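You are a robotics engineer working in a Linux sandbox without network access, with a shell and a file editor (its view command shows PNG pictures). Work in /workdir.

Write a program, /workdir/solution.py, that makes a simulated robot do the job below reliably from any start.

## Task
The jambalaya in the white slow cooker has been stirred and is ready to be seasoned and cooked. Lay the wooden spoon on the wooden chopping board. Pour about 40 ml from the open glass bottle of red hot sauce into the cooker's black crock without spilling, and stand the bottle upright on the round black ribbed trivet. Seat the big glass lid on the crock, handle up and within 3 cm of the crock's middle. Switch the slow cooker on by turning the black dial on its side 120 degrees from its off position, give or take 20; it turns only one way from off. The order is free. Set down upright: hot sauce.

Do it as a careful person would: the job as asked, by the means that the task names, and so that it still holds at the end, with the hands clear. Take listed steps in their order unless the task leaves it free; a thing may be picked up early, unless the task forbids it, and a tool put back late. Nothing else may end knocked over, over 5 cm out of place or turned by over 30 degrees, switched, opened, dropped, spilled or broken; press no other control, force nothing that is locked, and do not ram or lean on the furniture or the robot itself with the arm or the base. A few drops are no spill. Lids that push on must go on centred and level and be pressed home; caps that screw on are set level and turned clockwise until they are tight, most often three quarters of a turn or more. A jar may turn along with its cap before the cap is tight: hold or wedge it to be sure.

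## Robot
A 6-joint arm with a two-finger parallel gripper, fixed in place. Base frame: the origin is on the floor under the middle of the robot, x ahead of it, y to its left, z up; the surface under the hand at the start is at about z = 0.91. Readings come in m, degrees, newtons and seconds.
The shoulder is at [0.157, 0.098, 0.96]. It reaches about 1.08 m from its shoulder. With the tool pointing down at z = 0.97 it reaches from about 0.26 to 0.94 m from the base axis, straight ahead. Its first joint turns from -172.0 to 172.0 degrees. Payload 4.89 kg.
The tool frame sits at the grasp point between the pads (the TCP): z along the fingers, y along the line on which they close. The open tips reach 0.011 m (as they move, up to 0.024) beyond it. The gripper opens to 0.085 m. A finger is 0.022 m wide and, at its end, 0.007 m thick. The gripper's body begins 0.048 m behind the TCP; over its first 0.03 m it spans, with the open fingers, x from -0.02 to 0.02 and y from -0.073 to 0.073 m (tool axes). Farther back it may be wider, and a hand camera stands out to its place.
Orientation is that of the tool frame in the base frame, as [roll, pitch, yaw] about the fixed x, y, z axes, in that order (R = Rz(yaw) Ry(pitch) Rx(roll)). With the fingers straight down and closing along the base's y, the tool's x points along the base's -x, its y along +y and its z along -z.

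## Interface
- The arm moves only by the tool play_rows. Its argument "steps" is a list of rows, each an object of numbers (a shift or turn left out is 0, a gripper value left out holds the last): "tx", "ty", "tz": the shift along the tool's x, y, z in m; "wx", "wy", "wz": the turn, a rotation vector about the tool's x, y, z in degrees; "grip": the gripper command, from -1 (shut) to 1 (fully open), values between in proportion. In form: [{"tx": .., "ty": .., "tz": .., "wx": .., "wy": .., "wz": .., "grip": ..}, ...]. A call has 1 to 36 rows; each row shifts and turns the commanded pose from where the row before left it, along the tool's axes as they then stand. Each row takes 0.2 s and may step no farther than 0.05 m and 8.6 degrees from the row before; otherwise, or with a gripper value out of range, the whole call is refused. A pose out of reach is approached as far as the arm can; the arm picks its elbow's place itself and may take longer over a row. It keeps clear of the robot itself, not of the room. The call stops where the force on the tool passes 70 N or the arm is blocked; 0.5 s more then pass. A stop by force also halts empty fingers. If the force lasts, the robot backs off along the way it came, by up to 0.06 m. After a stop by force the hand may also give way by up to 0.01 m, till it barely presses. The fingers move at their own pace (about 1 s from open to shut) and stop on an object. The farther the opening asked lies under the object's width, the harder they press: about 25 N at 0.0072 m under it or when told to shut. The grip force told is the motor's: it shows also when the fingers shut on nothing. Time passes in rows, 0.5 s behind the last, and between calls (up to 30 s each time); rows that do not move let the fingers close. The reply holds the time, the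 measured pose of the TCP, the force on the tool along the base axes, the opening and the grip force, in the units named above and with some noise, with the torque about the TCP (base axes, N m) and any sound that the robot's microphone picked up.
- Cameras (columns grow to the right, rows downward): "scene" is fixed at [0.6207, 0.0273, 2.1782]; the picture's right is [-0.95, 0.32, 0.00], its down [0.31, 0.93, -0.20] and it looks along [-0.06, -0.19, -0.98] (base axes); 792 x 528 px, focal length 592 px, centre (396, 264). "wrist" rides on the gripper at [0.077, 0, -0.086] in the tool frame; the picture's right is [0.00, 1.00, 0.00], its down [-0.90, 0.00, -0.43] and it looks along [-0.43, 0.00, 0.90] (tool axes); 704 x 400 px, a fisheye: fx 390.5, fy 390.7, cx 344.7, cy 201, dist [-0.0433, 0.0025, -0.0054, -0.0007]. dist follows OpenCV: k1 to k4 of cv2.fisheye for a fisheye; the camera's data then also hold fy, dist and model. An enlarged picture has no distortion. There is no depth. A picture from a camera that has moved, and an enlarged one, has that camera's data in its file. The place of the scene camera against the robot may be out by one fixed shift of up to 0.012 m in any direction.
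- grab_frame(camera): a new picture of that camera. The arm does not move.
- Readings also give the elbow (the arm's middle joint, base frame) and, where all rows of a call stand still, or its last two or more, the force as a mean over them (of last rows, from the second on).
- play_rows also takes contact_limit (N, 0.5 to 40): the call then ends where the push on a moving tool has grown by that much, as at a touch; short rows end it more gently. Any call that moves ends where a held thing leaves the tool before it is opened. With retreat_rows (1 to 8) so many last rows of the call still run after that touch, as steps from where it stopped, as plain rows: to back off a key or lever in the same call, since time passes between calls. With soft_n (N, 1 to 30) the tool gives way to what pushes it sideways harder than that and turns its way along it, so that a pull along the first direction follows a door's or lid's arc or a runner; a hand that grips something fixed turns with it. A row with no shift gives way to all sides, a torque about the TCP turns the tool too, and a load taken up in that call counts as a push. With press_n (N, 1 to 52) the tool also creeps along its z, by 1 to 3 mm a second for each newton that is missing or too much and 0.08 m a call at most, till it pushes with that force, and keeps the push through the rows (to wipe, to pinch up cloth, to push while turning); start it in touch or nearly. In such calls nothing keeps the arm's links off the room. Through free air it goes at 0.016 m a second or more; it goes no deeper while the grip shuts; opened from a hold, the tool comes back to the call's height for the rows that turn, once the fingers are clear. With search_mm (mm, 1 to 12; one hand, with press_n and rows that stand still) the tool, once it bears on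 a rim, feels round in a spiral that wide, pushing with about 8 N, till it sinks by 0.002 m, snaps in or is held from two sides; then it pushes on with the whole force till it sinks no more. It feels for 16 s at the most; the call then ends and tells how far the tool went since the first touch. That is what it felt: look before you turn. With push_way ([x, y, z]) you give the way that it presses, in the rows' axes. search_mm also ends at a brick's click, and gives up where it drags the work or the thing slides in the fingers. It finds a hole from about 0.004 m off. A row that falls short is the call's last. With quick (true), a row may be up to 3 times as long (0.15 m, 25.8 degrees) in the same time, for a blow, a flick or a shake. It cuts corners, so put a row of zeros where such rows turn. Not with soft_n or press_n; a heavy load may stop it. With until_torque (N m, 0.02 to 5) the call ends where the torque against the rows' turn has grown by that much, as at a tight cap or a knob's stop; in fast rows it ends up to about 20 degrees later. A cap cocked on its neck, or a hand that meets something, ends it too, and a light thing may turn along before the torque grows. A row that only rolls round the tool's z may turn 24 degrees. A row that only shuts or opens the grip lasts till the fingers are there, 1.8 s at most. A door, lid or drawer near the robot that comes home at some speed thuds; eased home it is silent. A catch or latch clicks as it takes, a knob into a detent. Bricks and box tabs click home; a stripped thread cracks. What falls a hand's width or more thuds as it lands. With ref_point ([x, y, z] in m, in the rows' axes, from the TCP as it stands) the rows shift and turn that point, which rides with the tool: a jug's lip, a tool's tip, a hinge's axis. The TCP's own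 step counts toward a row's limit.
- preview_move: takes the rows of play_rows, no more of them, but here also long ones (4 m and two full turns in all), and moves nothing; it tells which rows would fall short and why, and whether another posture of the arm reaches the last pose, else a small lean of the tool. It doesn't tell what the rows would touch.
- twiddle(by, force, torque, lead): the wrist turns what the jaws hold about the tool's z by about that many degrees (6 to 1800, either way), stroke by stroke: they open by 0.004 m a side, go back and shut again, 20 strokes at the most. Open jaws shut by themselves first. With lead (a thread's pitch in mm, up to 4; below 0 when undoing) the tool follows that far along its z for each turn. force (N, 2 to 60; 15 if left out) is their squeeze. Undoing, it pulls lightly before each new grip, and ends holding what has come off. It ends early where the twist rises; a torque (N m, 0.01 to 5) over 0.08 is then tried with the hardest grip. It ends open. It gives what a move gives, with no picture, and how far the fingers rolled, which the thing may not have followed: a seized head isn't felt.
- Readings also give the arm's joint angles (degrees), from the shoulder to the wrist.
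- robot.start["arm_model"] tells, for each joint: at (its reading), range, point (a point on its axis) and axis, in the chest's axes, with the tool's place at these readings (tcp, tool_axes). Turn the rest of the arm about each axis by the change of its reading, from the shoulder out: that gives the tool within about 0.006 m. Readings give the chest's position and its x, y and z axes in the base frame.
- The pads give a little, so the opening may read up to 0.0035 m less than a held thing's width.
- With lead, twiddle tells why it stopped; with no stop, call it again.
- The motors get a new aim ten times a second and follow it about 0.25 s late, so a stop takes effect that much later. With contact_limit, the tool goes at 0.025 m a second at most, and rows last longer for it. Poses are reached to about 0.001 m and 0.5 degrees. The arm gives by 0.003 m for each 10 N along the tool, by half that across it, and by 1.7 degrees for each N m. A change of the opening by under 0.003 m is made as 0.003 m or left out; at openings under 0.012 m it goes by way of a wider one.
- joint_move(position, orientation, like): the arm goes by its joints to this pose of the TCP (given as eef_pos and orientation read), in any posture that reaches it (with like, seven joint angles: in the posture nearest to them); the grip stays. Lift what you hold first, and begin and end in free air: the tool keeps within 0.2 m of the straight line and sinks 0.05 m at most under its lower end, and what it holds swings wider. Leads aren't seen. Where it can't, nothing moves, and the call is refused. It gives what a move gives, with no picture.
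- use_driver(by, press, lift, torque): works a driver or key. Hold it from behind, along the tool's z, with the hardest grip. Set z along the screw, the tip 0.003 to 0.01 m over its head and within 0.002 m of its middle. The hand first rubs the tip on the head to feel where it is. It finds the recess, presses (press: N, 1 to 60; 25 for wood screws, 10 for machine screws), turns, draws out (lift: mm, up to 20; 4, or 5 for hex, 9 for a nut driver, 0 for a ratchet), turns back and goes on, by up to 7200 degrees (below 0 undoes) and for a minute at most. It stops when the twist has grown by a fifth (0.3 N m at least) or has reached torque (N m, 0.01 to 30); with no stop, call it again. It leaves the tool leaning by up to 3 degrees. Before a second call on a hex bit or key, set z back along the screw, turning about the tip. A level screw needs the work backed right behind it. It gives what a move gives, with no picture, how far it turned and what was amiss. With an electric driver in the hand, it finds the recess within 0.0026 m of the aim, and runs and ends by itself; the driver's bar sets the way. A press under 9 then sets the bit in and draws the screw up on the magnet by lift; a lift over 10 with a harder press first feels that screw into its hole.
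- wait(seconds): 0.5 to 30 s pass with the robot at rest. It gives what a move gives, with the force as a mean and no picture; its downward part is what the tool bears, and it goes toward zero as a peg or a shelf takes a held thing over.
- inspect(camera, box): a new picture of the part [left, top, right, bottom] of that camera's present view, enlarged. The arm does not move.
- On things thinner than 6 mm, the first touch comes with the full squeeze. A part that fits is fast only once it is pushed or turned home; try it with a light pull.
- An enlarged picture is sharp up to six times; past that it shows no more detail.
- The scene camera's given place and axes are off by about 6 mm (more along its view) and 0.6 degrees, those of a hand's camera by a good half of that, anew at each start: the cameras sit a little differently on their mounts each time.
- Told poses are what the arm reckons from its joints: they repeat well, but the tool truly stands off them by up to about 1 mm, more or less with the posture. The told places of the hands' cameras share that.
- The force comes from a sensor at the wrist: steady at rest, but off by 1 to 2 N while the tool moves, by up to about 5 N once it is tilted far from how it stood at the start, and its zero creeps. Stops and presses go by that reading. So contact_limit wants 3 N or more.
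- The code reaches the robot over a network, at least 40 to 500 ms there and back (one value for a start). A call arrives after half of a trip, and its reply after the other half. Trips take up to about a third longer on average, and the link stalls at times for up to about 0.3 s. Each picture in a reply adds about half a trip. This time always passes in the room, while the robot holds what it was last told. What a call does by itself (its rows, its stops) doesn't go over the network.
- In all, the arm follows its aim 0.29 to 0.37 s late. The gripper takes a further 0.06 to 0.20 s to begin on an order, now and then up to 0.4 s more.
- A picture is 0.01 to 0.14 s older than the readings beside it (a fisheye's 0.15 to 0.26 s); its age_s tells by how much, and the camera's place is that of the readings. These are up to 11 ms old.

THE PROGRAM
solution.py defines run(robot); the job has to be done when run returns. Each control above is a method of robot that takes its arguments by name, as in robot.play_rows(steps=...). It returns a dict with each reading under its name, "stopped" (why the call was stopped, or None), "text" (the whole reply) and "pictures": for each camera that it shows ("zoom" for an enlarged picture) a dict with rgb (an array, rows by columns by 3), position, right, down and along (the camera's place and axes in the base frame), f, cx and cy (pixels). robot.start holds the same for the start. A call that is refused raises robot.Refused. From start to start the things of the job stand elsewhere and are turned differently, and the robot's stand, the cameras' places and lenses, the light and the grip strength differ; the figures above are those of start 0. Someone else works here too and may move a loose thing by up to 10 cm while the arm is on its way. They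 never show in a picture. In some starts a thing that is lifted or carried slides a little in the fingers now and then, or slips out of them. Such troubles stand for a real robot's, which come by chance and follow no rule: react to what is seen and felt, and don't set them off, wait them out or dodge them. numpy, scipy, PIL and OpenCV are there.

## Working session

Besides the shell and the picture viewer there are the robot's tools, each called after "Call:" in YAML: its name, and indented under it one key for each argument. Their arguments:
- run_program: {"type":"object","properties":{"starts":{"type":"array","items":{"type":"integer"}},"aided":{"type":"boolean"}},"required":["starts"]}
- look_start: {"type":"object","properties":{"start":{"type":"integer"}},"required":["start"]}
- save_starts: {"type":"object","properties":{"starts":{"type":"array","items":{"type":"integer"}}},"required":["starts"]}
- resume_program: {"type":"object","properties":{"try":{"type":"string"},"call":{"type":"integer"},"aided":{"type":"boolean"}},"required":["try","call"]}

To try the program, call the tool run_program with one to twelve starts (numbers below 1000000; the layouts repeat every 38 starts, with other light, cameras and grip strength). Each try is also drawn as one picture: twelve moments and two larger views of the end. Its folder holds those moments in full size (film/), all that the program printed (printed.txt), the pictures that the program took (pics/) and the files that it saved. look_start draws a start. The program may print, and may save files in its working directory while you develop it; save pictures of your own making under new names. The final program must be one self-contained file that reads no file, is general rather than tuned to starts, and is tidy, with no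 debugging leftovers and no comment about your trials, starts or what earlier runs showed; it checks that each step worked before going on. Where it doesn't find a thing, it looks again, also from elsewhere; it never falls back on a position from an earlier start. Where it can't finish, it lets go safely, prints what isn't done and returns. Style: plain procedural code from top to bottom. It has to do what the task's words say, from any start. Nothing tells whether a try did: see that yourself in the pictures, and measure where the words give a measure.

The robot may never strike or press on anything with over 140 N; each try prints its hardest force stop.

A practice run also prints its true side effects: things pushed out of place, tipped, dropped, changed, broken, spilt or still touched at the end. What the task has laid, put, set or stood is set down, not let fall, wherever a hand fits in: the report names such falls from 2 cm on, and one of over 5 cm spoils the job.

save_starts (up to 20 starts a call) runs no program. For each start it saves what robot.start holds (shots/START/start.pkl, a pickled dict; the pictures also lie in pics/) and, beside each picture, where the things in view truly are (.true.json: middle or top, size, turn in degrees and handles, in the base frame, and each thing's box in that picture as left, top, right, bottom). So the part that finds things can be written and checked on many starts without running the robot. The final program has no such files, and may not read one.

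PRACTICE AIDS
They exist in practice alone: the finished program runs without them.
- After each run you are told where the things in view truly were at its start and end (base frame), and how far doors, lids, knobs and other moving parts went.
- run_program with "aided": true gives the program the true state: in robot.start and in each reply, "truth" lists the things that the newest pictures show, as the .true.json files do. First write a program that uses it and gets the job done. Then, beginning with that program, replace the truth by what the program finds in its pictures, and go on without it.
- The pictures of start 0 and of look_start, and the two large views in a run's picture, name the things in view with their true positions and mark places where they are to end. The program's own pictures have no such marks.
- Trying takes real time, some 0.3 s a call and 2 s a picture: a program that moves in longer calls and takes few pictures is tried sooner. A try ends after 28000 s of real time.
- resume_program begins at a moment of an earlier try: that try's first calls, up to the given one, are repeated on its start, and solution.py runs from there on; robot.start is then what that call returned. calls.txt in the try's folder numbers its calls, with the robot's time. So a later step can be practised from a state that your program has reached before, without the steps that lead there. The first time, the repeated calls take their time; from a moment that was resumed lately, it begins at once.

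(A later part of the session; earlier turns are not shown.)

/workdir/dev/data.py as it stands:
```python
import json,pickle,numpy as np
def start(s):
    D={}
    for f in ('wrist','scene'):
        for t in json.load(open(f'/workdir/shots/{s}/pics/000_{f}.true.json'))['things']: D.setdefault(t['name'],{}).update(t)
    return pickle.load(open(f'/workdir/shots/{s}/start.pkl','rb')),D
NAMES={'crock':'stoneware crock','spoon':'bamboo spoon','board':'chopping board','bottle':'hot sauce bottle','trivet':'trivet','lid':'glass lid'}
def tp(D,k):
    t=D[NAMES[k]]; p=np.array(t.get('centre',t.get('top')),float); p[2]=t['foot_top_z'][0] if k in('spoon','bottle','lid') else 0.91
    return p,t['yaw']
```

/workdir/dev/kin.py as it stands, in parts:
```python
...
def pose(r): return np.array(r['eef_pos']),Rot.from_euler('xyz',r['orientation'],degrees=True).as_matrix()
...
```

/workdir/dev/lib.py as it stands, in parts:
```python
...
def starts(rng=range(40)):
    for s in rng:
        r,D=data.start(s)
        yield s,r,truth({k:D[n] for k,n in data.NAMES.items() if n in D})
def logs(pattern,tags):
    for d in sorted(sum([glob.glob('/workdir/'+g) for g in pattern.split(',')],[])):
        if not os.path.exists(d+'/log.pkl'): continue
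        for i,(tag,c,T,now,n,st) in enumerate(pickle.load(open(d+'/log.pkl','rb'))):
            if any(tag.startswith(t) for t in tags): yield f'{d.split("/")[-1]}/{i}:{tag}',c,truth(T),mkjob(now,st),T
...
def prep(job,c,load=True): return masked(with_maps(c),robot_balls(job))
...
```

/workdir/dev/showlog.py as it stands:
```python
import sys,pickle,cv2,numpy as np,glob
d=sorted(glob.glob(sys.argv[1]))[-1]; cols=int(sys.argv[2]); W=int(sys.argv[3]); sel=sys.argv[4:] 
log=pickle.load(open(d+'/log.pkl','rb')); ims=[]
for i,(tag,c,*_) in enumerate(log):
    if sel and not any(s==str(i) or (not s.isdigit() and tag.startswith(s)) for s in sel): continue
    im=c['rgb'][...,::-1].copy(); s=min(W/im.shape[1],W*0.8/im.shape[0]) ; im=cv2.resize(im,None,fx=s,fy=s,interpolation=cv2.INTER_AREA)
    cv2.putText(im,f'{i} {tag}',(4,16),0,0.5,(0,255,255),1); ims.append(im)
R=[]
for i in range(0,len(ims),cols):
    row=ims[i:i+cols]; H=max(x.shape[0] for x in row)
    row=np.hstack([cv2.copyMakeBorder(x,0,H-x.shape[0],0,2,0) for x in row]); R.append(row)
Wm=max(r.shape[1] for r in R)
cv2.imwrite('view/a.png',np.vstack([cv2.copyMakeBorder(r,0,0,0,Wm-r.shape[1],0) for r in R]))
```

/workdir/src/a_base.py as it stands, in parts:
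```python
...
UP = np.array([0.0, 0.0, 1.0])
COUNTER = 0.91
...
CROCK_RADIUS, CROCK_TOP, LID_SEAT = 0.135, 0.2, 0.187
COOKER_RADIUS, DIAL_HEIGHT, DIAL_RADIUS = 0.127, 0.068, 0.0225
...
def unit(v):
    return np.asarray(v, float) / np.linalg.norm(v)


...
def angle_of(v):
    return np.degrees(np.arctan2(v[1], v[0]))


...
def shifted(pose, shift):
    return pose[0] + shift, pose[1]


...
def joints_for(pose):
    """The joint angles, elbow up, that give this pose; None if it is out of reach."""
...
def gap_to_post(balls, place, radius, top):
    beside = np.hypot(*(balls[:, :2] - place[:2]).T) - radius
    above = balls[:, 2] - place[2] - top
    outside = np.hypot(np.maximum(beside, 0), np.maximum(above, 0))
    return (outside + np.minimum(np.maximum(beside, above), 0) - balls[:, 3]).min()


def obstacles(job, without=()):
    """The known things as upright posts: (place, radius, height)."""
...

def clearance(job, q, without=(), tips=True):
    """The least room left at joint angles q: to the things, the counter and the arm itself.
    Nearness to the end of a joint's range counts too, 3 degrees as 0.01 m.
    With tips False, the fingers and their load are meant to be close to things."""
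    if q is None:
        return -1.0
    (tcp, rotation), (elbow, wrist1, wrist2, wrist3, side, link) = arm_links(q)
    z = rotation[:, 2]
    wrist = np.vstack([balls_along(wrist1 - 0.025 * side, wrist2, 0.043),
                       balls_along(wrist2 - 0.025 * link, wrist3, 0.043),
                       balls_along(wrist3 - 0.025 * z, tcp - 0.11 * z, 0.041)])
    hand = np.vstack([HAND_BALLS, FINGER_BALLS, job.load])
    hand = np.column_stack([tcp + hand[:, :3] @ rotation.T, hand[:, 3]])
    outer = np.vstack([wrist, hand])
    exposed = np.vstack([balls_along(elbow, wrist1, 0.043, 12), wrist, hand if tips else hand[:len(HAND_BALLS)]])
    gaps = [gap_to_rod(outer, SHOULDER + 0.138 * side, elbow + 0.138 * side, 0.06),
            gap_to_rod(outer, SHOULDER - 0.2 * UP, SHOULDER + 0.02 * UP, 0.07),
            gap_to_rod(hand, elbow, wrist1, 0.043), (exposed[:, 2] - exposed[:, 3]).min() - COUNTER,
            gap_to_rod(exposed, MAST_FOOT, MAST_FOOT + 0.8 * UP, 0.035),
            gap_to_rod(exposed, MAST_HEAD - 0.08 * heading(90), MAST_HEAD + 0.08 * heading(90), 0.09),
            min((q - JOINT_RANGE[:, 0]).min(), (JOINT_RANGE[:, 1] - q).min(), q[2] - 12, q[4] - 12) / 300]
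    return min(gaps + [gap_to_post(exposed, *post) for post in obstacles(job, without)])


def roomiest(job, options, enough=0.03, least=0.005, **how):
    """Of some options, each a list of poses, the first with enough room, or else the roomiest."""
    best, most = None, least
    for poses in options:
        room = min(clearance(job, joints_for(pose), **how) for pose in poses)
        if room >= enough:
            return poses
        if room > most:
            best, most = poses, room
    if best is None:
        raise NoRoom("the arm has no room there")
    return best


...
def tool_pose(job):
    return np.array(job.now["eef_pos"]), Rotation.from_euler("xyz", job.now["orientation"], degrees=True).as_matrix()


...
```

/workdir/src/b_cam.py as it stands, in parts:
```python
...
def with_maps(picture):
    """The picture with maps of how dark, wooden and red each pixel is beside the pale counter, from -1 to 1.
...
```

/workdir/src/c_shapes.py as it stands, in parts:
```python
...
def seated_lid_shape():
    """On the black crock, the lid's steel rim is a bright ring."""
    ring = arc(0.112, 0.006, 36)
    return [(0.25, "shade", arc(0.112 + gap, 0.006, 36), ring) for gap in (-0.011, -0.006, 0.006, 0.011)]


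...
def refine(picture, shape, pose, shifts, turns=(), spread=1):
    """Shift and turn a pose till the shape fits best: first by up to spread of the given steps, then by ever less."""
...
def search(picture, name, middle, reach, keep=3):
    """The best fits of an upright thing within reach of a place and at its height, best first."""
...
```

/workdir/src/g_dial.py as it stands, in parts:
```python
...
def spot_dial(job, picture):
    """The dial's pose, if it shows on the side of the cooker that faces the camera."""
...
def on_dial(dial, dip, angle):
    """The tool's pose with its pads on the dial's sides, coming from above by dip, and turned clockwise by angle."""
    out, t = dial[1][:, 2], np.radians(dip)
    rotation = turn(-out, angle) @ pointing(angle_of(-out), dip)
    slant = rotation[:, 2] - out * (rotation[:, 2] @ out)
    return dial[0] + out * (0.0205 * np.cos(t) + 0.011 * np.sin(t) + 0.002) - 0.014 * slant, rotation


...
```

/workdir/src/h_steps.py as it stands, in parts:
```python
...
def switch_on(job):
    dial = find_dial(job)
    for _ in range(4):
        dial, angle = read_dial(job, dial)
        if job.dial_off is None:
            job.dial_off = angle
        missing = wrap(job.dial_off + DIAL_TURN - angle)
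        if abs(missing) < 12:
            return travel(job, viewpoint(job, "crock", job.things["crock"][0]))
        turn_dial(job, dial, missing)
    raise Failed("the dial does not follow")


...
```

View /workdir/view/a.png

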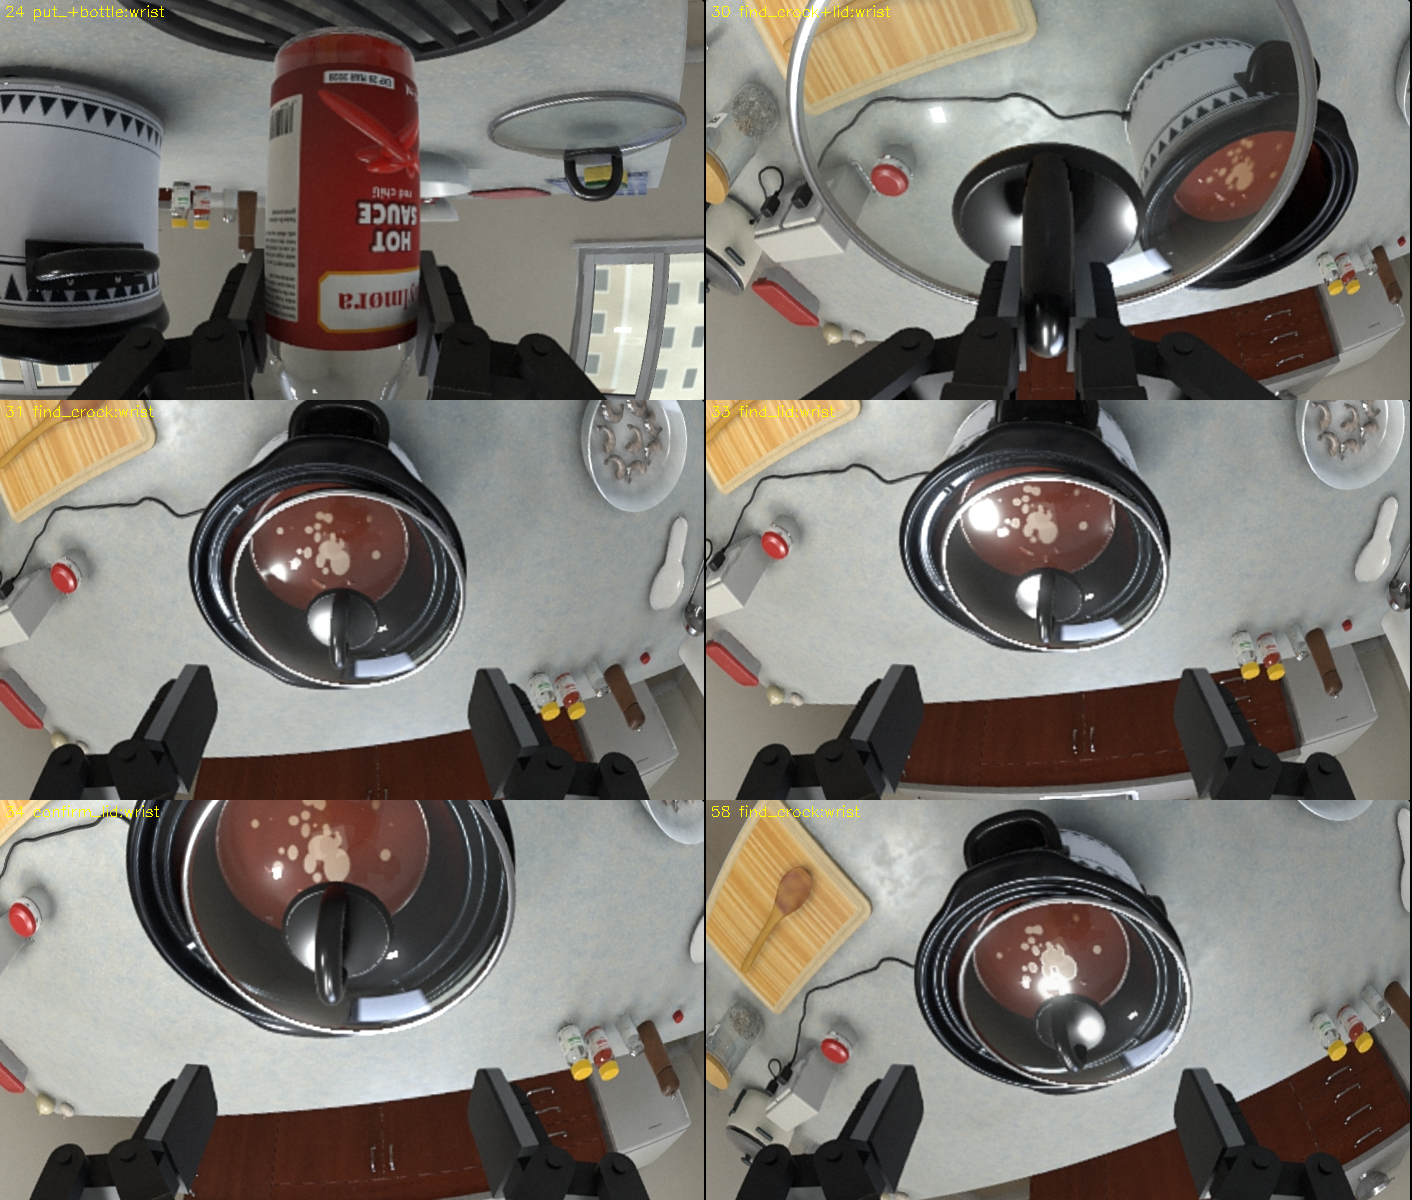

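```bash
cd /workdir/dev && cat > t_ring.py <<'E'
from lib import *
for n,c,T,job,TT in logs(sys.argv[1],['find_crock:','find_lid','confirm_lid']):
    if 'lid' not in job.things or job.things['lid'][0][2]<1.05 or job.holding: continue
    c={**c,"position":c["position"]+tool_pose(job)[1]@job.mount}; pic=prep(job,c)
    p=job.things['crock'][0]+LID_SEAT*UP
    fs=search(pic,'lid',p,0.16)
    if not fs: continue
    f=fs[0]
    t0=time.time()
    g=refine(pic,seated_lid_shape(),f.pose,[0.003*unit(f.place-pic['position']),0.002*pic['right'],0.002*pic['down']],[[1.5,0,0],[0,1.5,0]])
    d=unit(f.place-pic['position'])
    g=refine(pic,seated_lid_shape(),f.pose,[0.006*d,0.002*unit(np.cross(d,UP)),0.002*unit(np.cross(d,np.cross(d,UP)))],[[2,0,0],[0,2,0]],spread=2)
    tr=np.array(TT['lid']['centre'])
    print(n,'%.2f'%f.score,(f.place-tr)*1e3,'-> %.2f'%g.score,(g.place-tr)*1e3,'z %.1f'%((g.place[2]-p[2])*1e3),'tilt %.1f'%np.degrees(np.arccos(g.pose[1][2,2])),TT['lid']['tilt'],TT['lid']['foot_top_z'],'%.2fs'%(time.time()-t0))
E
python t_ring.py 'runs/019*'; cat ../runs/019_start15/calls.txt | sed -n 203,210p; python - <<'E'
from lib import *
calls=pickle.load(open('/workdir/runs/019_start15/calls.pkl','rb'))
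for n,w,now,T in calls[203:210]: print(n,w,now['eef_pos'],now['orientation'],now['joint angles'],now['stopped'])
E
```

```text
019_start11/29:find_crock:wrist 0.98 [  2.831   1.178 -39.   ] -> 0.98 [  3.124   1.322 -38.692] z 0.3 tilt 0.7 0 [1.096, 1.177] 0.21s
019_start11/30:find_crock:wrist 0.98 [  2.722   1.388 -39.   ] -> 0.98 [  2.594   1.128 -39.676] z -0.7 tilt 0.6 0 [1.096, 1.177] 0.24s
019_start12/26:find_crock:wrist 0.99 [  2.211   0.322 -39.   ] -> 0.99 [  2.617  -0.29  -39.868] z -0.9 tilt 0.9 0 [1.096, 1.176] 0.22s
019_start12/27:find_crock:wrist 0.98 [  2.758   0.816 -39.   ] -> 0.99 [  3.137  -0.129 -41.037] z -2.0 tilt 0.5 0 [1.096, 1.176] 0.26s
019_start13/28:find_crock:wrist 0.94 [  1.323  -0.191 -39.   ] -> 0.96 [  2.457  -0.722 -40.306] z -1.3 tilt 0.4 0 [1.096, 1.177] 0.30s
019_start13/29:find_crock:wrist 0.95 [  1.981  -0.352 -39.   ] -> 0.96 [  2.746  -0.855 -40.381] z -1.4 tilt 0.4 0 [1.096, 1.177] 0.18s
019_start14/37:find_crock:wrist 0.94 [ -0.967  -0.388 -39.   ] -> 0.96 [  0.683  -1.096 -41.408] z -2.4 tilt 0.1 0 [1.097, 1.176] 0.19s
019_start14/38:find_crock:wrist 0.95 [ -0.849  -0.436 -39.   ] -> 0.97 [  0.922  -1.516 -42.157] z -3.2 tilt 0.3 0 [1.097, 1.176] 0.17s
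019_start15/31:find_crock:wrist 0.52 [  7.416   3.284 -47.   ] -> 0.82 [  6.102   3.498 -38.902] z 8.1 tilt 8.1 6 [1.089, 1.2] 0.28s
019_start15/32:find_crock:wrist 0.54 [  7.104   3.444 -47.   ] -> 0.85 [  6.099   3.336 -38.71 ] z 8.3 tilt 8.3 6 [1.089, 1.2] 0.28s
019_start15/33:find_lid:wrist 0.47 [  7.041   3.945 -47.   ] -> 0.80 [  6.774   4.383 -38.221] z 8.8 tilt 7.3 6 [1.089, 1.2] 0.26s
019_start15/34:confirm_lid:wrist 0.26 [  5.212   3.998 -47.   ] -> 0.67 [  4.446   3.366 -38.348] z 8.7 tilt 8.1 6 [1.089, 1.2] 0.23s
019_start15/35:find_crock:wrist 0.43 [  2.965   3.183 -47.   ] -> 0.64 [ -0.428   3.313 -37.614] z 9.4 tilt 2.6 6 [1.089, 1.2] 0.23s
019_start15/36:find_lid:wrist 0.43 [  1.927   4.904 -47.   ] -> 0.61 [  1.083   5.146 -41.043] z 6.0 tilt 3.1 6 [1.089, 1.2] 0.28s
019_start15/37:confirm_lid:wrist 0.29 [  2.329   5.486 -47.   ] -> 0.45 [  5.136   6.67  -45.499] z 1.5 tilt 6.4 6 [1.089, 1.2] 0.25s
019_start15/38:find_crock:wrist 0.52 [  8.974   0.302 -47.   ] -> 0.86 [  5.928   1.835 -36.365] z 10.6 tilt 7.1 6 [1.089, 1.2] 0.26s
019_start15/39:find_lid:wrist 0.40 [  9.414   1.424 -47.   ] -> 0.82 [  6.356   2.953 -37.219] z 9.8 tilt 6.7 6 [1.089, 1.2] 0.27s
019_start15/41:find_lid:wrist 0.10 [ 19.056  19.586 -47.   ] -> 0.14 [  5.378  49.884 -48.846] z -1.8 tilt 6.5 6 [1.089, 1.2] 0.24s
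019_start15/42:find_lid:wrist 0.36 [ -4.243 -46.481 -47.   ] -> 0.39 [ -4.107 -46.357 -45.741] z 1.3 tilt 0.9 6 [1.089, 1.2] 0.22s
019_start15/43:find_lid:wrist 0.34 [-12.339  -9.415 -47.   ] -> 0.39 [-16.975  -4.259 -44.619] z 2.4 tilt 1.3 6 [1.089, 1.2] 0.28s
019_start15/44:find_lid:wrist 0.23 [-14.83   -9.163 -47.   ] -> 0.39 [-14.786  -7.194 -50.252] z -3.3 tilt 3.3 6 [1.089, 1.2] 0.24s
019_start15/45:find_lid:wrist 0.23 [ 39.779 -17.913 -47.   ] -> 0.28 [ 23.761  -6.963 -40.577] z 6.4 tilt 1.3 6 [1.089, 1.2] 0.31s
019_start15/46:find_lid:wrist 0.25 [-12.748 -57.766 -47.   ] -> 0.32 [-16.788 -54.549 -36.59 ] z 10.4 tilt 5.0 6 [1.089, 1.2] 0.29s
019_start15/47:find_lid:wrist 0.30 [ 14.552  -5.119 -47.   ] -> 0.53 [ 26.803 -11.511 -40.228] z 6.8 tilt 7.8 6 [1.089, 1.2] 0.28s
019_start15/49:find_lid:wrist 0.15 [ 29.149 142.41  -47.   ] -> 0.16 [ 40.841 128.564 -45.512] z 1.5 tilt 3.0 6 [1.089, 1.2] 0.21s
019_start15/50:find_lid:wrist 0.00 [-31.861 148.958 -47.   ] -> 0.00 [-31.861 148.958 -47.   ] z 0.0 tilt 0.0 6 [1.089, 1.2] 0.14s
019_start15/51:find_lid:wrist 0.14 [-134.462   62.875  -47.   ] -> 0.16 [-139.969   73.422  -47.668] z -0.7 tilt 3.8 6 [1.089, 1.2] 0.19s
019_start15/52:find_lid:wrist 0.27 [ 26.906 -17.752 -47.   ] -> 0.34 [ 25.141 -12.778 -37.527] z 9.5 tilt 5.0 6 [1.089, 1.2] 0.23s
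019_start15/55:find_crock:wrist 0.52 [  3.962   4.306 -47.   ] -> 0.80 [  5.719   4.195 -38.676] z 8.3 tilt 7.2 6 [1.089, 1.2] 0.29s
019_start15/56:find_lid:wrist 0.50 [  5.7     4.613 -47.   ] -> 0.81 [  6.677   5.816 -39.792] z 7.2 tilt 6.9 6 [1.089, 1.2] 0.24s
019_start15/57:confirm_lid:wrist 0.29 [  8.121   2.529 -47.   ] -> 0.68 [  3.064   2.769 -38.33 ] z 8.7 tilt 9.2 6 [1.089, 1.2] 0.24s
019_start15/58:find_crock:wrist 0.43 [-15.638  -7.898 -47.   ] -> 0.68 [ -2.662 -17.311 -65.016] z -18.0 tilt 1.4 6 [1.089, 1.2] 0.38s
019_start15/59:find_crock:wrist 0.54 [  7.117   3.408 -47.   ] -> 0.84 [  6.255   3.642 -38.23 ] z 8.8 tilt 7.8 6 [1.089, 1.2] 0.26s
019_start15/62:find_crock:wrist 0.54 [  6.806   3.572 -47.   ] -> 0.84 [  5.812   3.721 -38.246] z 8.8 tilt 8.2 6 [1.089, 1.2] 0.28s
019_start15/65:find_crock:wrist 0.44 [  2.349   3.351 -47.   ] -> 0.64 [  0.006   3.491 -38.332] z 8.7 tilt 2.6 6 [1.089, 1.2] 0.27s
019_start15/69:find_crock:wrist 0.32 [-14.764  -9.181 -47.   ] -> 0.41 [-15.411  -6.248 -49.681] z -2.7 tilt 5.0 6 [1.089, 1.2] 0.30s
019_start16/32:find_crock:wrist 0.98 [  2.855  -0.943 -39.   ] -> 0.98 [  2.539  -1.079 -38.46 ] z 0.5 tilt 0.3 0 [1.097, 1.176] 0.17s
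019_start16/33:find_crock:wrist 0.98 [  2.517  -0.722 -39.   ] -> 0.98 [  2.114  -1.009 -37.936] z 1.1 tilt 1.1 0 [1.097, 1.176] 0.19s
203 385.4 s wait
204 385.6 s grab_frame
205 391.8 s play_rows
206 399.9 s play_rows
207 401.0 s play_rows
208 402.2 s wait
209 402.4 s grab_frame
210 404.3 s play_rows
203 wait find<take<cover [0.4439, 0.0626, 1.1484] [179.9, 22.9, -65.2] [-21.5, -11.4, 0.0, 97.9, 69.5, 74.4, -138.6] None
204 grab_frame find<take<cover [0.4439, 0.0626, 1.1484] [179.9, 22.9, -65.2] [-21.5, -11.4, 0.0, 97.9, 69.5, 74.4, -138.6] None
205 play_rows travel<find<take<cover [0.0866, 0.3952, 1.1714] [-170.4, 15.1, -155.1] [77.4, -14.3, 0.0, 100.3, 87.4, 107.7, 53.5] None
206 play_rows travel<find<lies_on<cover [0.6678, -0.2121, 1.3342] [179.7, 12.3, -175.1] [-34.3, 19.7, 0.0, 40.6, 69.7, 82.0, -38.6] None
207 play_rows travel<find<lies_on<cover [0.6676, -0.2119, 1.3343] [179.8, 12.2, -175.1] [-34.3, 19.7, 0.0, 40.6, 69.7, 82.2, -38.5] None
208 wait find<lies_on<cover [0.6677, -0.2119, 1.3343] [179.8, 12.2, -175.1] [-34.3, 19.7, 0.0, 40.6, 69.7, 82.2, -38.5] None
209 grab_frame find<lies_on<cover [0.6677, -0.2119, 1.3343] [179.8, 12.2, -175.1] [-34.3, 19.7, 0.0, 40.6, 69.7, 82.2, -38.5] None
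```

```bash
cd /workdir/dev && cat fake.py
```

```text
"""Kinematic dry run of the whole program over all layouts, with perception replaced by the truth."""
from lib import *
import lib,traceback
class Fake:
    class Refused(Exception): pass
    def __init__(s,r,T):
        s.start=r; s.pose=tool_pose(SimpleNamespace(now=r)); s.open=0.085; s.T=T; s.rows=0; s.calls=0; s.minroom=(9,''); s.job=None; s.q=joints_for(s.pose); s.log=[]
    def reply(s,stop=None):
        return {'eef_pos':list(s.pose[0]),'orientation':list(Rotation.from_matrix(s.pose[1]).as_euler('xyz',degrees=True)),'opening':s.open,'stopped':stop,'joint angles':np.insert(s.q,2,0)}
    def wait(s,seconds): return s.reply()
    def play_rows(s,steps,contact_limit=None):
        s.calls+=1; f=sys._getframe(); names=[]
        while f: names.append(f.f_code.co_name); f=f.f_back
        for row in steps:
            s.rows+=1
            if 'grip' in row:
                s.open=(row['grip']+1)/2*0.085
                if row['grip']==-1: s.open={'lay_spoon':0.0256,'season':0.0445,'cover':0.0124,'switch_on':0.045}[[n for n in names if n in('lay_spoon','season','cover','switch_on')][0]]
            t=np.array([row.get(k,0) for k in('tx','ty','tz')]); w=np.array([row.get(k,0) for k in('wx','wy','wz')])
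            assert np.linalg.norm(t)<=0.05 and np.linalg.norm(w)<=8.6
            s.pose=compose(s.pose,(t,Rotation.from_rotvec(w,degrees=True).as_matrix()))
            q=joints_for(s.pose)
            if q is None: print('    UNREACHABLE in',names[1:6]); return s.reply('unreachable')
            if abs(q-s.q).max()>30: print('    JUMP in',names[1:6],s.q,q)
            s.q=q
            if s.job:
                room=clearance(s.job,q,tips='travel' in names or 'tip' in names)
                if room<s.minroom[0]: s.minroom=(room,'<'.join(n for n in names[2:6]),q.round())
            if 'lower' in names and s.pose[0][2]<holding_at(s.job,s.job.things[s.job.holding])[0][2]+0.0001: return s.reply('touch')
        return s.reply()
def fspot(job,name,picture,guess=None):
    R=job.robot; R.job=job; p,y=R.T[name]; place=(guess or job.things[name])[0]
    if abs(place[2]-p[2])>0.005: return 0.0
    off=apart(p,place)
    if off>0.17: return None
    job.things[name]=standing(p,y); return off
V=[0]
def fsauce(job):
    return V[0]
def ftip(job,d,t):
    _tip(job,d,t); V[0]=min(V[0],volume(max(t,1),0.183*np.cos(np.radians(t))-0.008*np.sin(np.radians(t)))+18) if t>60 else V[0]
A=[0]
def fturn(job,dial,by): _turn(job,dial,by); A[0]+=by
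_tip,_turn=lib.tip,lib.turn_dial
lib.tip=ftip; lib.turn_dial=fturn; lib.sauce_left=fsauce; lib.spot=fspot
lib.look=lambda job,*a,**k:{}; lib.with_maps=lambda p:p; lib.masked=lambda p,b:p
lib.scene_guesses=lambda job,name,pic:[standing(*job.robot.T[name])]
lib.handle_direction=lambda pic,place:CUR['lid'][1]
def fdial(job,pic):
    d=dial_at(job,CUR['crock'][1]-90); eye=compose(tool_pose(job),(CAMERA_PLACE,np.eye(3)))[0]
    a=wrap(angle_of(eye-job.things['crock'][0])-angle_of(d[1][:,2]))
    if abs(a)>50: print('    dial seen at',a)
    return d if abs(a)<60 else None
lib.spot_dial=fdial; lib.pointer_angle=lambda p,d:A[0]-90
if __name__=='__main__':
    shift=float(sys.argv[1]); rng=np.random.default_rng(int(sys.argv[2]))
    for s,r,T in starts([int(x) for x in sys.argv[3:]] or range(38)):
        if 'board' not in T: T['board']=(T['crock'][0]+[-0.3,-0.39,0],-93)
        note=''
        if shift:
            RAD={'bottle':0.03,'trivet':0.09,'lid':0.115,'board':0.16,'crock':0.16}
            k=rng.choice(['bottle','trivet','lid','board'])
            for _ in range(100):
                p=T[k][0]+heading(rng.uniform(0,360))*shift
                edge=(turn(UP,161-T['crock'][1])@(p-T['crock'][0]))[0]
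                if all(apart(p,T[o][0])>RAD[k]+RAD[o] for o in RAD if o!=k) and edge>-0.46+0.5*RAD[k]: T[k]=(p,T[k][1]); note=f'{k} at {p[:2].round(2)}'; break
        CUR=T; V[0]=rng.uniform(80,140); A[0]=0; R=Fake(r,T); t=time.time(); print(s,note,end=' ')
        try: run(R)
        except Exception: traceback.print_exc(limit=-3)
        print('      rows',R.rows,'room %.3f'%R.minroom[0],R.minroom[1:],'%.1fs'%(time.time()-t))
```

```bash
cd /workdir/dev && cat > t_dialroom.py <<'E'
from lib import *
import lib,inspect
src=inspect.getsource if 0 else None
code=open('/workdir/src/a_base.py').read()
code=code[code.index('def clearance'):code.index('def roomiest')].replace('def clearance','def parts').replace('return min(gaps + [gap_to_post(exposed, *post) for post in obstacles(job, without)])','return np.array(gaps+[min([gap_to_post(exposed, *post) for post in obstacles(job, without)])])')
exec(code)
for n,c,T,job,TT in logs('runs/019_start15',['read_dial']):
    c={**c,"position":c["position"]+tool_pose(job)[1]@job.mount}
    d=spot_dial(job,with_maps(c)); d=(np.append(d[0][:2],COUNTER+DIAL_HEIGHT),d[1]); print(n,d[0],TT['dial']['centre'],angle_of(d[1][:,2]),job.things['crock'][0],job.things['lid'][0])
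    if '/61' in n:
      for dip in (20,25,30,35):
        for first in (-20,-10,0,10,20,30,40):
            P=[on_dial(d,dip,first+a) for a in (0,15,30)]; P=[shifted(P[0],0.02*UP-0.06*P[0][1][:,2])]+P
            Q=[joints_for(p) for p in P]
            print(dip,first,None if any(q is None for q in Q) else np.min([parts(job,q,tips=False) for q in Q],axis=0), Q[1] if Q[1] is None else Q[1].round())
E
python t_dialroom.py; python - <<'E'
from lib import *
for s,r,T in starts(range(38)): print(s,T['crock'][0][:2],T['crock'][1],'bottle',T['bottle'][0][:2],'trivet',T['trivet'][0][:2],'lid',T['lid'][0][:2])
E
```

```text
019_start15/61:read_dial_:wrist [ 0.844 -0.078  0.978] [0.843, -0.074, 0.978] 70.0766637171968 [ 0.801 -0.197  0.91 ] [ 0.799 -0.195  1.097]
20 -20 None None
20 -10 None None
20 0 None None
20 10 None [  2.  68.  20.  47. 153. 145.]
20 20 None [  2.  63.  31.  57. 156. 151.]
20 30 [ 0.265  0.61  -0.001  0.012  0.465  0.43  -0.005  0.031] [  3.  60.  39.  65. 159. 158.]
20 40 [ 0.265  0.609 -0.001  0.006  0.465  0.431 -0.01   0.035] [  3.  58.  45.  71. 162. 165.]
25 -20 None None
25 -10 None None
25 0 None [  1.  72.  11.  45. 148. 132.]
25 10 None [  2.  63.  29.  60. 150. 137.]
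25 20 [ 0.264  0.584 -0.     0.019  0.451  0.407  0.018  0.024] [  2.  58.  40.  71. 153. 142.]
25 30 [ 0.264  0.57  -0.004  0.016  0.452  0.407  0.008  0.027] [  3.  55.  48.  81. 157. 147.]
25 40 [ 0.264  0.56  -0.006  0.008  0.451  0.406 -0.006  0.033] [  3.  54.  54.  90. 160. 151.]
30 -20 None None
30 -10 None None
30 0 None [  1.  66.  20.  55. 144. 127.]
30 10 None [  1.  59.  35.  70. 147. 131.]
30 20 [0.264 0.561 0.005 0.029 0.442 0.392 0.029 0.019] [  2.  55.  46.  82. 150. 134.]
30 30 [0.264 0.549 0.003 0.019 0.441 0.391 0.016 0.023] [  2.  52.  54.  94. 154. 137.]
30 40 [0.264 0.55  0.003 0.01  0.441 0.392 0.003 0.032] [  3.  51.  61. 106. 157. 140.]
35 -20 None None
35 -10 None None
35 0 None [ -0.  63.  25.  62. 140. 122.]
35 10 [0.264 0.561 0.014 0.04  0.431 0.376 0.019 0.016] [  0.  56.  40.  77. 143. 125.]
35 20 [0.264 0.545 0.011 0.033 0.432 0.378 0.041 0.015] [  1.  52.  50.  91. 147. 128.]
35 30 [0.264 0.538 0.01  0.022 0.431 0.377 0.028 0.02 ] [  2.  50.  59. 104. 150. 130.]
35 40 [ 0.265  0.54   0.01  -0.006  0.43   0.367  0.017  0.03 ] [  2.  49.  65. 118. 154. 131.]
019_start15/64:read_dial_:wrist [ 0.844 -0.079  0.978] [0.843, -0.074, 0.978] 68.3266113695796 [ 0.797 -0.197  0.91 ] [ 0.799 -0.195  1.097]
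019_start15/67:read_dial_:wrist [ 0.844 -0.079  0.978] [0.843, -0.074, 0.978] 68.46771868958855 [ 0.797 -0.197  0.91 ] [ 0.799 -0.195  1.097]
019_start15/71:read_dial_:wrist [ 0.844 -0.078  0.978] [0.843, -0.074, 0.978] 71.63728276487642 [ 0.804 -0.199  0.91 ] [ 0.799 -0.195  1.097]
019_start15/72:read_dial_:wrist [ 0.846 -0.079  0.978] [0.846, -0.074, 0.978] 70.65729087351774 [ 0.804 -0.199  0.91 ] [ 0.799 -0.195  1.097]
0 [ 0.75 -0.2 ] 161.0 bottle [ 0.335 -0.331] trivet [ 0.397 -0.107] lid [0.394 0.212]
1 [ 0.75 -0.25] 161.0 bottle [ 0.445 -0.39 ] trivet [ 0.401 -0.196] lid [0.391 0.131]
2 [ 0.75 -0.25] 161.0 bottle [ 0.458 -0.345] trivet [ 0.42  -0.197] lid [0.47  0.057]
3 [ 0.75 -0.2 ] 161.0 bottle [ 0.321 -0.354] trivet [ 0.4   -0.191] lid [0.419 0.298]
4 [ 0.8  -0.25] 161.0 bottle [ 0.492 -0.385] trivet [ 0.5  -0.21] lid [0.463 0.125]
5 [ 0.8 -0.3] 161.0 bottle [ 0.402 -0.42 ] trivet [ 0.433 -0.219] lid [0.469 0.062]
6 [ 0.8 -0.3] 161.0 bottle [ 0.537 -0.453] trivet [ 0.445 -0.246] lid [0.467 0.084]
7 [ 0.75 -0.35] 161.0 bottle [ 0.484 -0.504] trivet [ 0.419 -0.276] lid [0.441 0.018]
8 [ 0.75 -0.25] 161.0 bottle [ 0.378 -0.363] trivet [ 0.384 -0.219] lid [0.414 0.082]
9 [ 0.75 -0.25] 161.0 bottle [ 0.417 -0.399] trivet [ 0.426 -0.239] lid [0.438 0.18 ]
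10 [ 0.75 -0.3 ] 161.0 bottle [ 0.342 -0.439] trivet [ 0.45 -0.26] lid [0.433 0.195]
11 [ 0.75 -0.25] 161.0 bottle [ 0.456 -0.381] trivet [ 0.408 -0.2  ] lid [0.409 0.15 ]
12 [ 0.75 -0.25] 161.0 bottle [ 0.408 -0.412] trivet [ 0.423 -0.209] lid [0.431 0.128]
13 [ 0.75 -0.25] 161.0 bottle [ 0.384 -0.4  ] trivet [ 0.377 -0.187] lid [0.425 0.129]
14 [ 0.8  -0.25] 161.0 bottle [ 0.393 -0.387] trivet [ 0.5  -0.21] lid [0.466 0.109]
15 [ 0.8 -0.2] 161.0 bottle [ 0.485 -0.354] trivet [ 0.479 -0.121] lid [0.455 0.218]
16 [ 0.75 -0.15] 161.0 bottle [ 0.428 -0.242] trivet [ 0.377 -0.068] lid [0.45 0.19]
17 [ 0.75 -0.2 ] 161.0 bottle [ 0.32  -0.287] trivet [ 0.391 -0.097] lid [0.43  0.194]
18 [ 0.75 -0.25] 161.0 bottle [ 0.366 -0.352] trivet [ 0.41  -0.188] lid [0.415 0.12 ]
19 [ 0.75 -0.15] 161.0 bottle [ 0.49  -0.293] trivet [ 0.393 -0.117] lid [0.412 0.321]
20 [ 0.8  -0.25] 161.0 bottle [ 0.484 -0.384] trivet [ 0.44  -0.098] lid [0.457 0.239]
21 [ 0.75 -0.25] 161.0 bottle [ 0.454 -0.393] trivet [ 0.418 -0.244] lid [0.409 0.157]
22 [0.672 0.389] -154.0 bottle [0.547 0.067] trivet [0.32  0.239] lid [0.112 0.474]
23 [ 0.75 -0.25] 161.0 bottle [ 0.372 -0.388] trivet [ 0.39  -0.189] lid [0.407 0.089]
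24 [ 0.8  -0.25] 161.0 bottle [ 0.44  -0.389] trivet [ 0.451 -0.057] lid [0.482 0.194]
25 [ 0.75 -0.2 ] 161.0 bottle [ 0.393 -0.35 ] trivet [ 0.414 -0.095] lid [0.405 0.203]
26 [ 0.75 -0.2 ] 161.0 bottle [ 0.472 -0.329] trivet [ 0.412 -0.17 ] lid [0.4   0.156]
27 [ 0.75 -0.3 ] 161.0 bottle [ 0.426 -0.433] trivet [ 0.407 -0.263] lid [0.416 0.22 ]
28 [ 0.75 -0.25] 161.0 bottle [ 0.343 -0.409] trivet [ 0.387 -0.22 ] lid [0.47  0.057]
29 [ 0.75 -0.2 ] 161.0 bottle [ 0.326 -0.323] trivet [ 0.423 -0.055] lid [0.394 0.193]
30 [ 0.75 -0.3 ] 161.0 bottle [ 0.363 -0.445] trivet [ 0.45 -0.26] lid [ 0.39  -0.022]
31 [ 0.8 -0.3] 161.0 bottle [ 0.533 -0.447] trivet [ 0.457 -0.236] lid [0.492 0.081]
32 [ 0.8 -0.3] 161.0 bottle [ 0.441 -0.393] trivet [ 0.5  -0.26] lid [0.484 0.02 ]
33 [ 0.8 -0.3] 161.0 bottle [ 0.397 -0.429] trivet [ 0.462 -0.243] lid [0.483 0.146]
34 [ 0.75 -0.25] 161.0 bottle [ 0.472 -0.361] trivet [ 0.395 -0.211] lid [0.42  0.203]
35 [ 0.75 -0.3 ] 161.0 bottle [ 0.447 -0.39 ] trivet [ 0.368 -0.251] lid [0.436 0.037]
36 [ 0.8 -0.2] 161.0 bottle [ 0.388 -0.321] trivet [ 0.5  -0.16] lid [0.475 0.131]
37 [ 0.75 -0.2 ] 161.0 bottle [ 0.404 -0.34 ] trivet [ 0.384 -0.112] lid [0.425 0.166]
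```

```bash
cd /workdir/dev && cat t_vol4.py; cd ..; python dev/showlog.py 'runs/019_start14' 3 470 sauce_left
```

```text
from lib import *
import lib
ims=[]
for n,c,T,job,TT in logs(sys.argv[1],['sauce_left']):
    picture=with_maps({**c,"position":c["position"]+tool_pose(job)[1]@job.mount})
    place, rotation = compose(tool_pose(job), job.grip); p0=place
    toward = rotation.T @ (picture["position"] - place)
    x, y = rotation @ heading(angle_of(toward)), rotation @ heading(angle_of(toward) + 90)
    foot = np.column_stack([x, -np.sign(y[2]) * y, rotation[:, 2]])
    f = refine(picture, wet_foot_shape(), (place, foot), [0.002 * rotation[:, 2]], spread=8); place=f.place
    eye = rotation.T @ (picture["position"] - place)
    wall = np.vstack([arc(np.interp(h, *BOTTLE_BORE.T), h, 120, angle_of(eye), 110) for h in np.linspace(0.095, 0.103, 5)])
    rays = wall[:, None] + (wall - eye)[:, None] * np.linspace(0, 0.5, 100)[:, None]
    inside = np.hypot(rays[..., 0], rays[..., 1]) < np.interp(rays[..., 2], *BOTTLE_BORE.T) + 1e-6
    lowest = np.where(inside, rays @ rotation[2], np.inf).min(axis=1)
    tint = sample(picture, "tint", place + wall @ rotation.T)
    tilt=np.degrees(np.arccos(rotation[2,2])); vols=np.array([volume(tilt,l) for l in lowest])
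    im=np.full((200,400,3),255,np.uint8)
    for v in range(20,160,20): cv2.line(im,(int(v*2.5),0),(int(v*2.5),200),(200,200,200) if v!=100 else (0,0,0))
    for t in (0,0.2,0.4,0.6,1): cv2.line(im,(0,int(170-t*120)),(400,int(170-t*120)),(200,200,200) if t else (0,0,0))
    for v,t in zip(vols,tint):
        if np.isfinite(t): cv2.circle(im,(int(v*2.5),int(170-t*120)),1,(0,0,200))
    lib.look=lambda *a,**k:picture; v=sauce_left(job)
    if v: cv2.line(im,(int(v*2.5),0),(int(v*2.5),200),(0,160,0),2)
    cv2.putText(im,f'{n.split("_start")[1].split(":")[0]} t{tilt:.0f} {v and round(v)} foot {(place-p0)@rotation[:,2]*1e3:.1f} {f.score:.2f}',(100,16),0,0.5,(0,0,0),1); ims.append(im)
sheet(ims,5)
```

View /workdir/view/a.png

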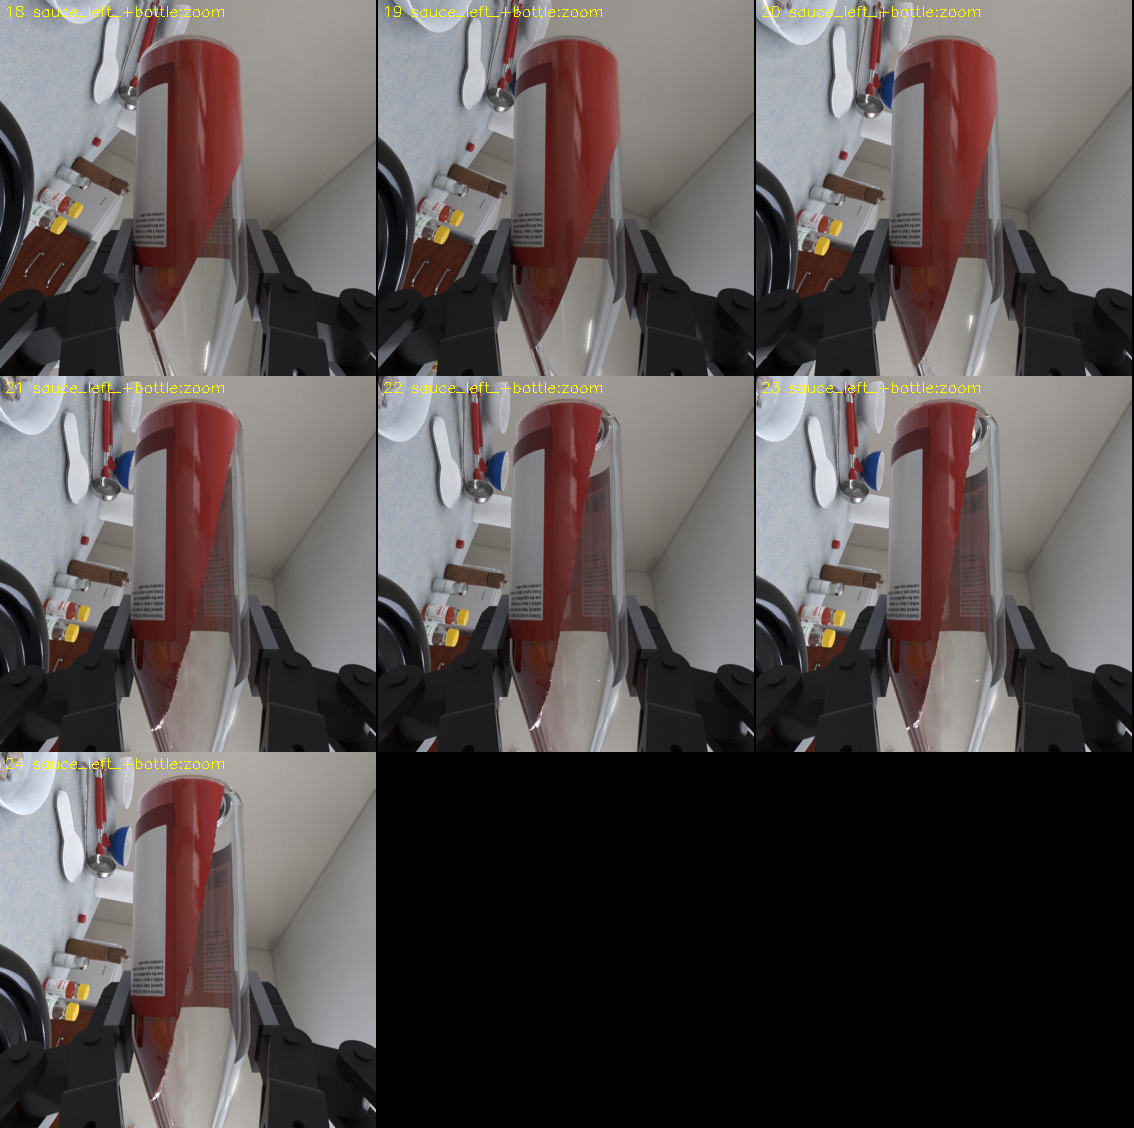

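```bash
cd /workdir/dev && python t_vol4.py 'runs/019*'
```

```text
(no output)
```

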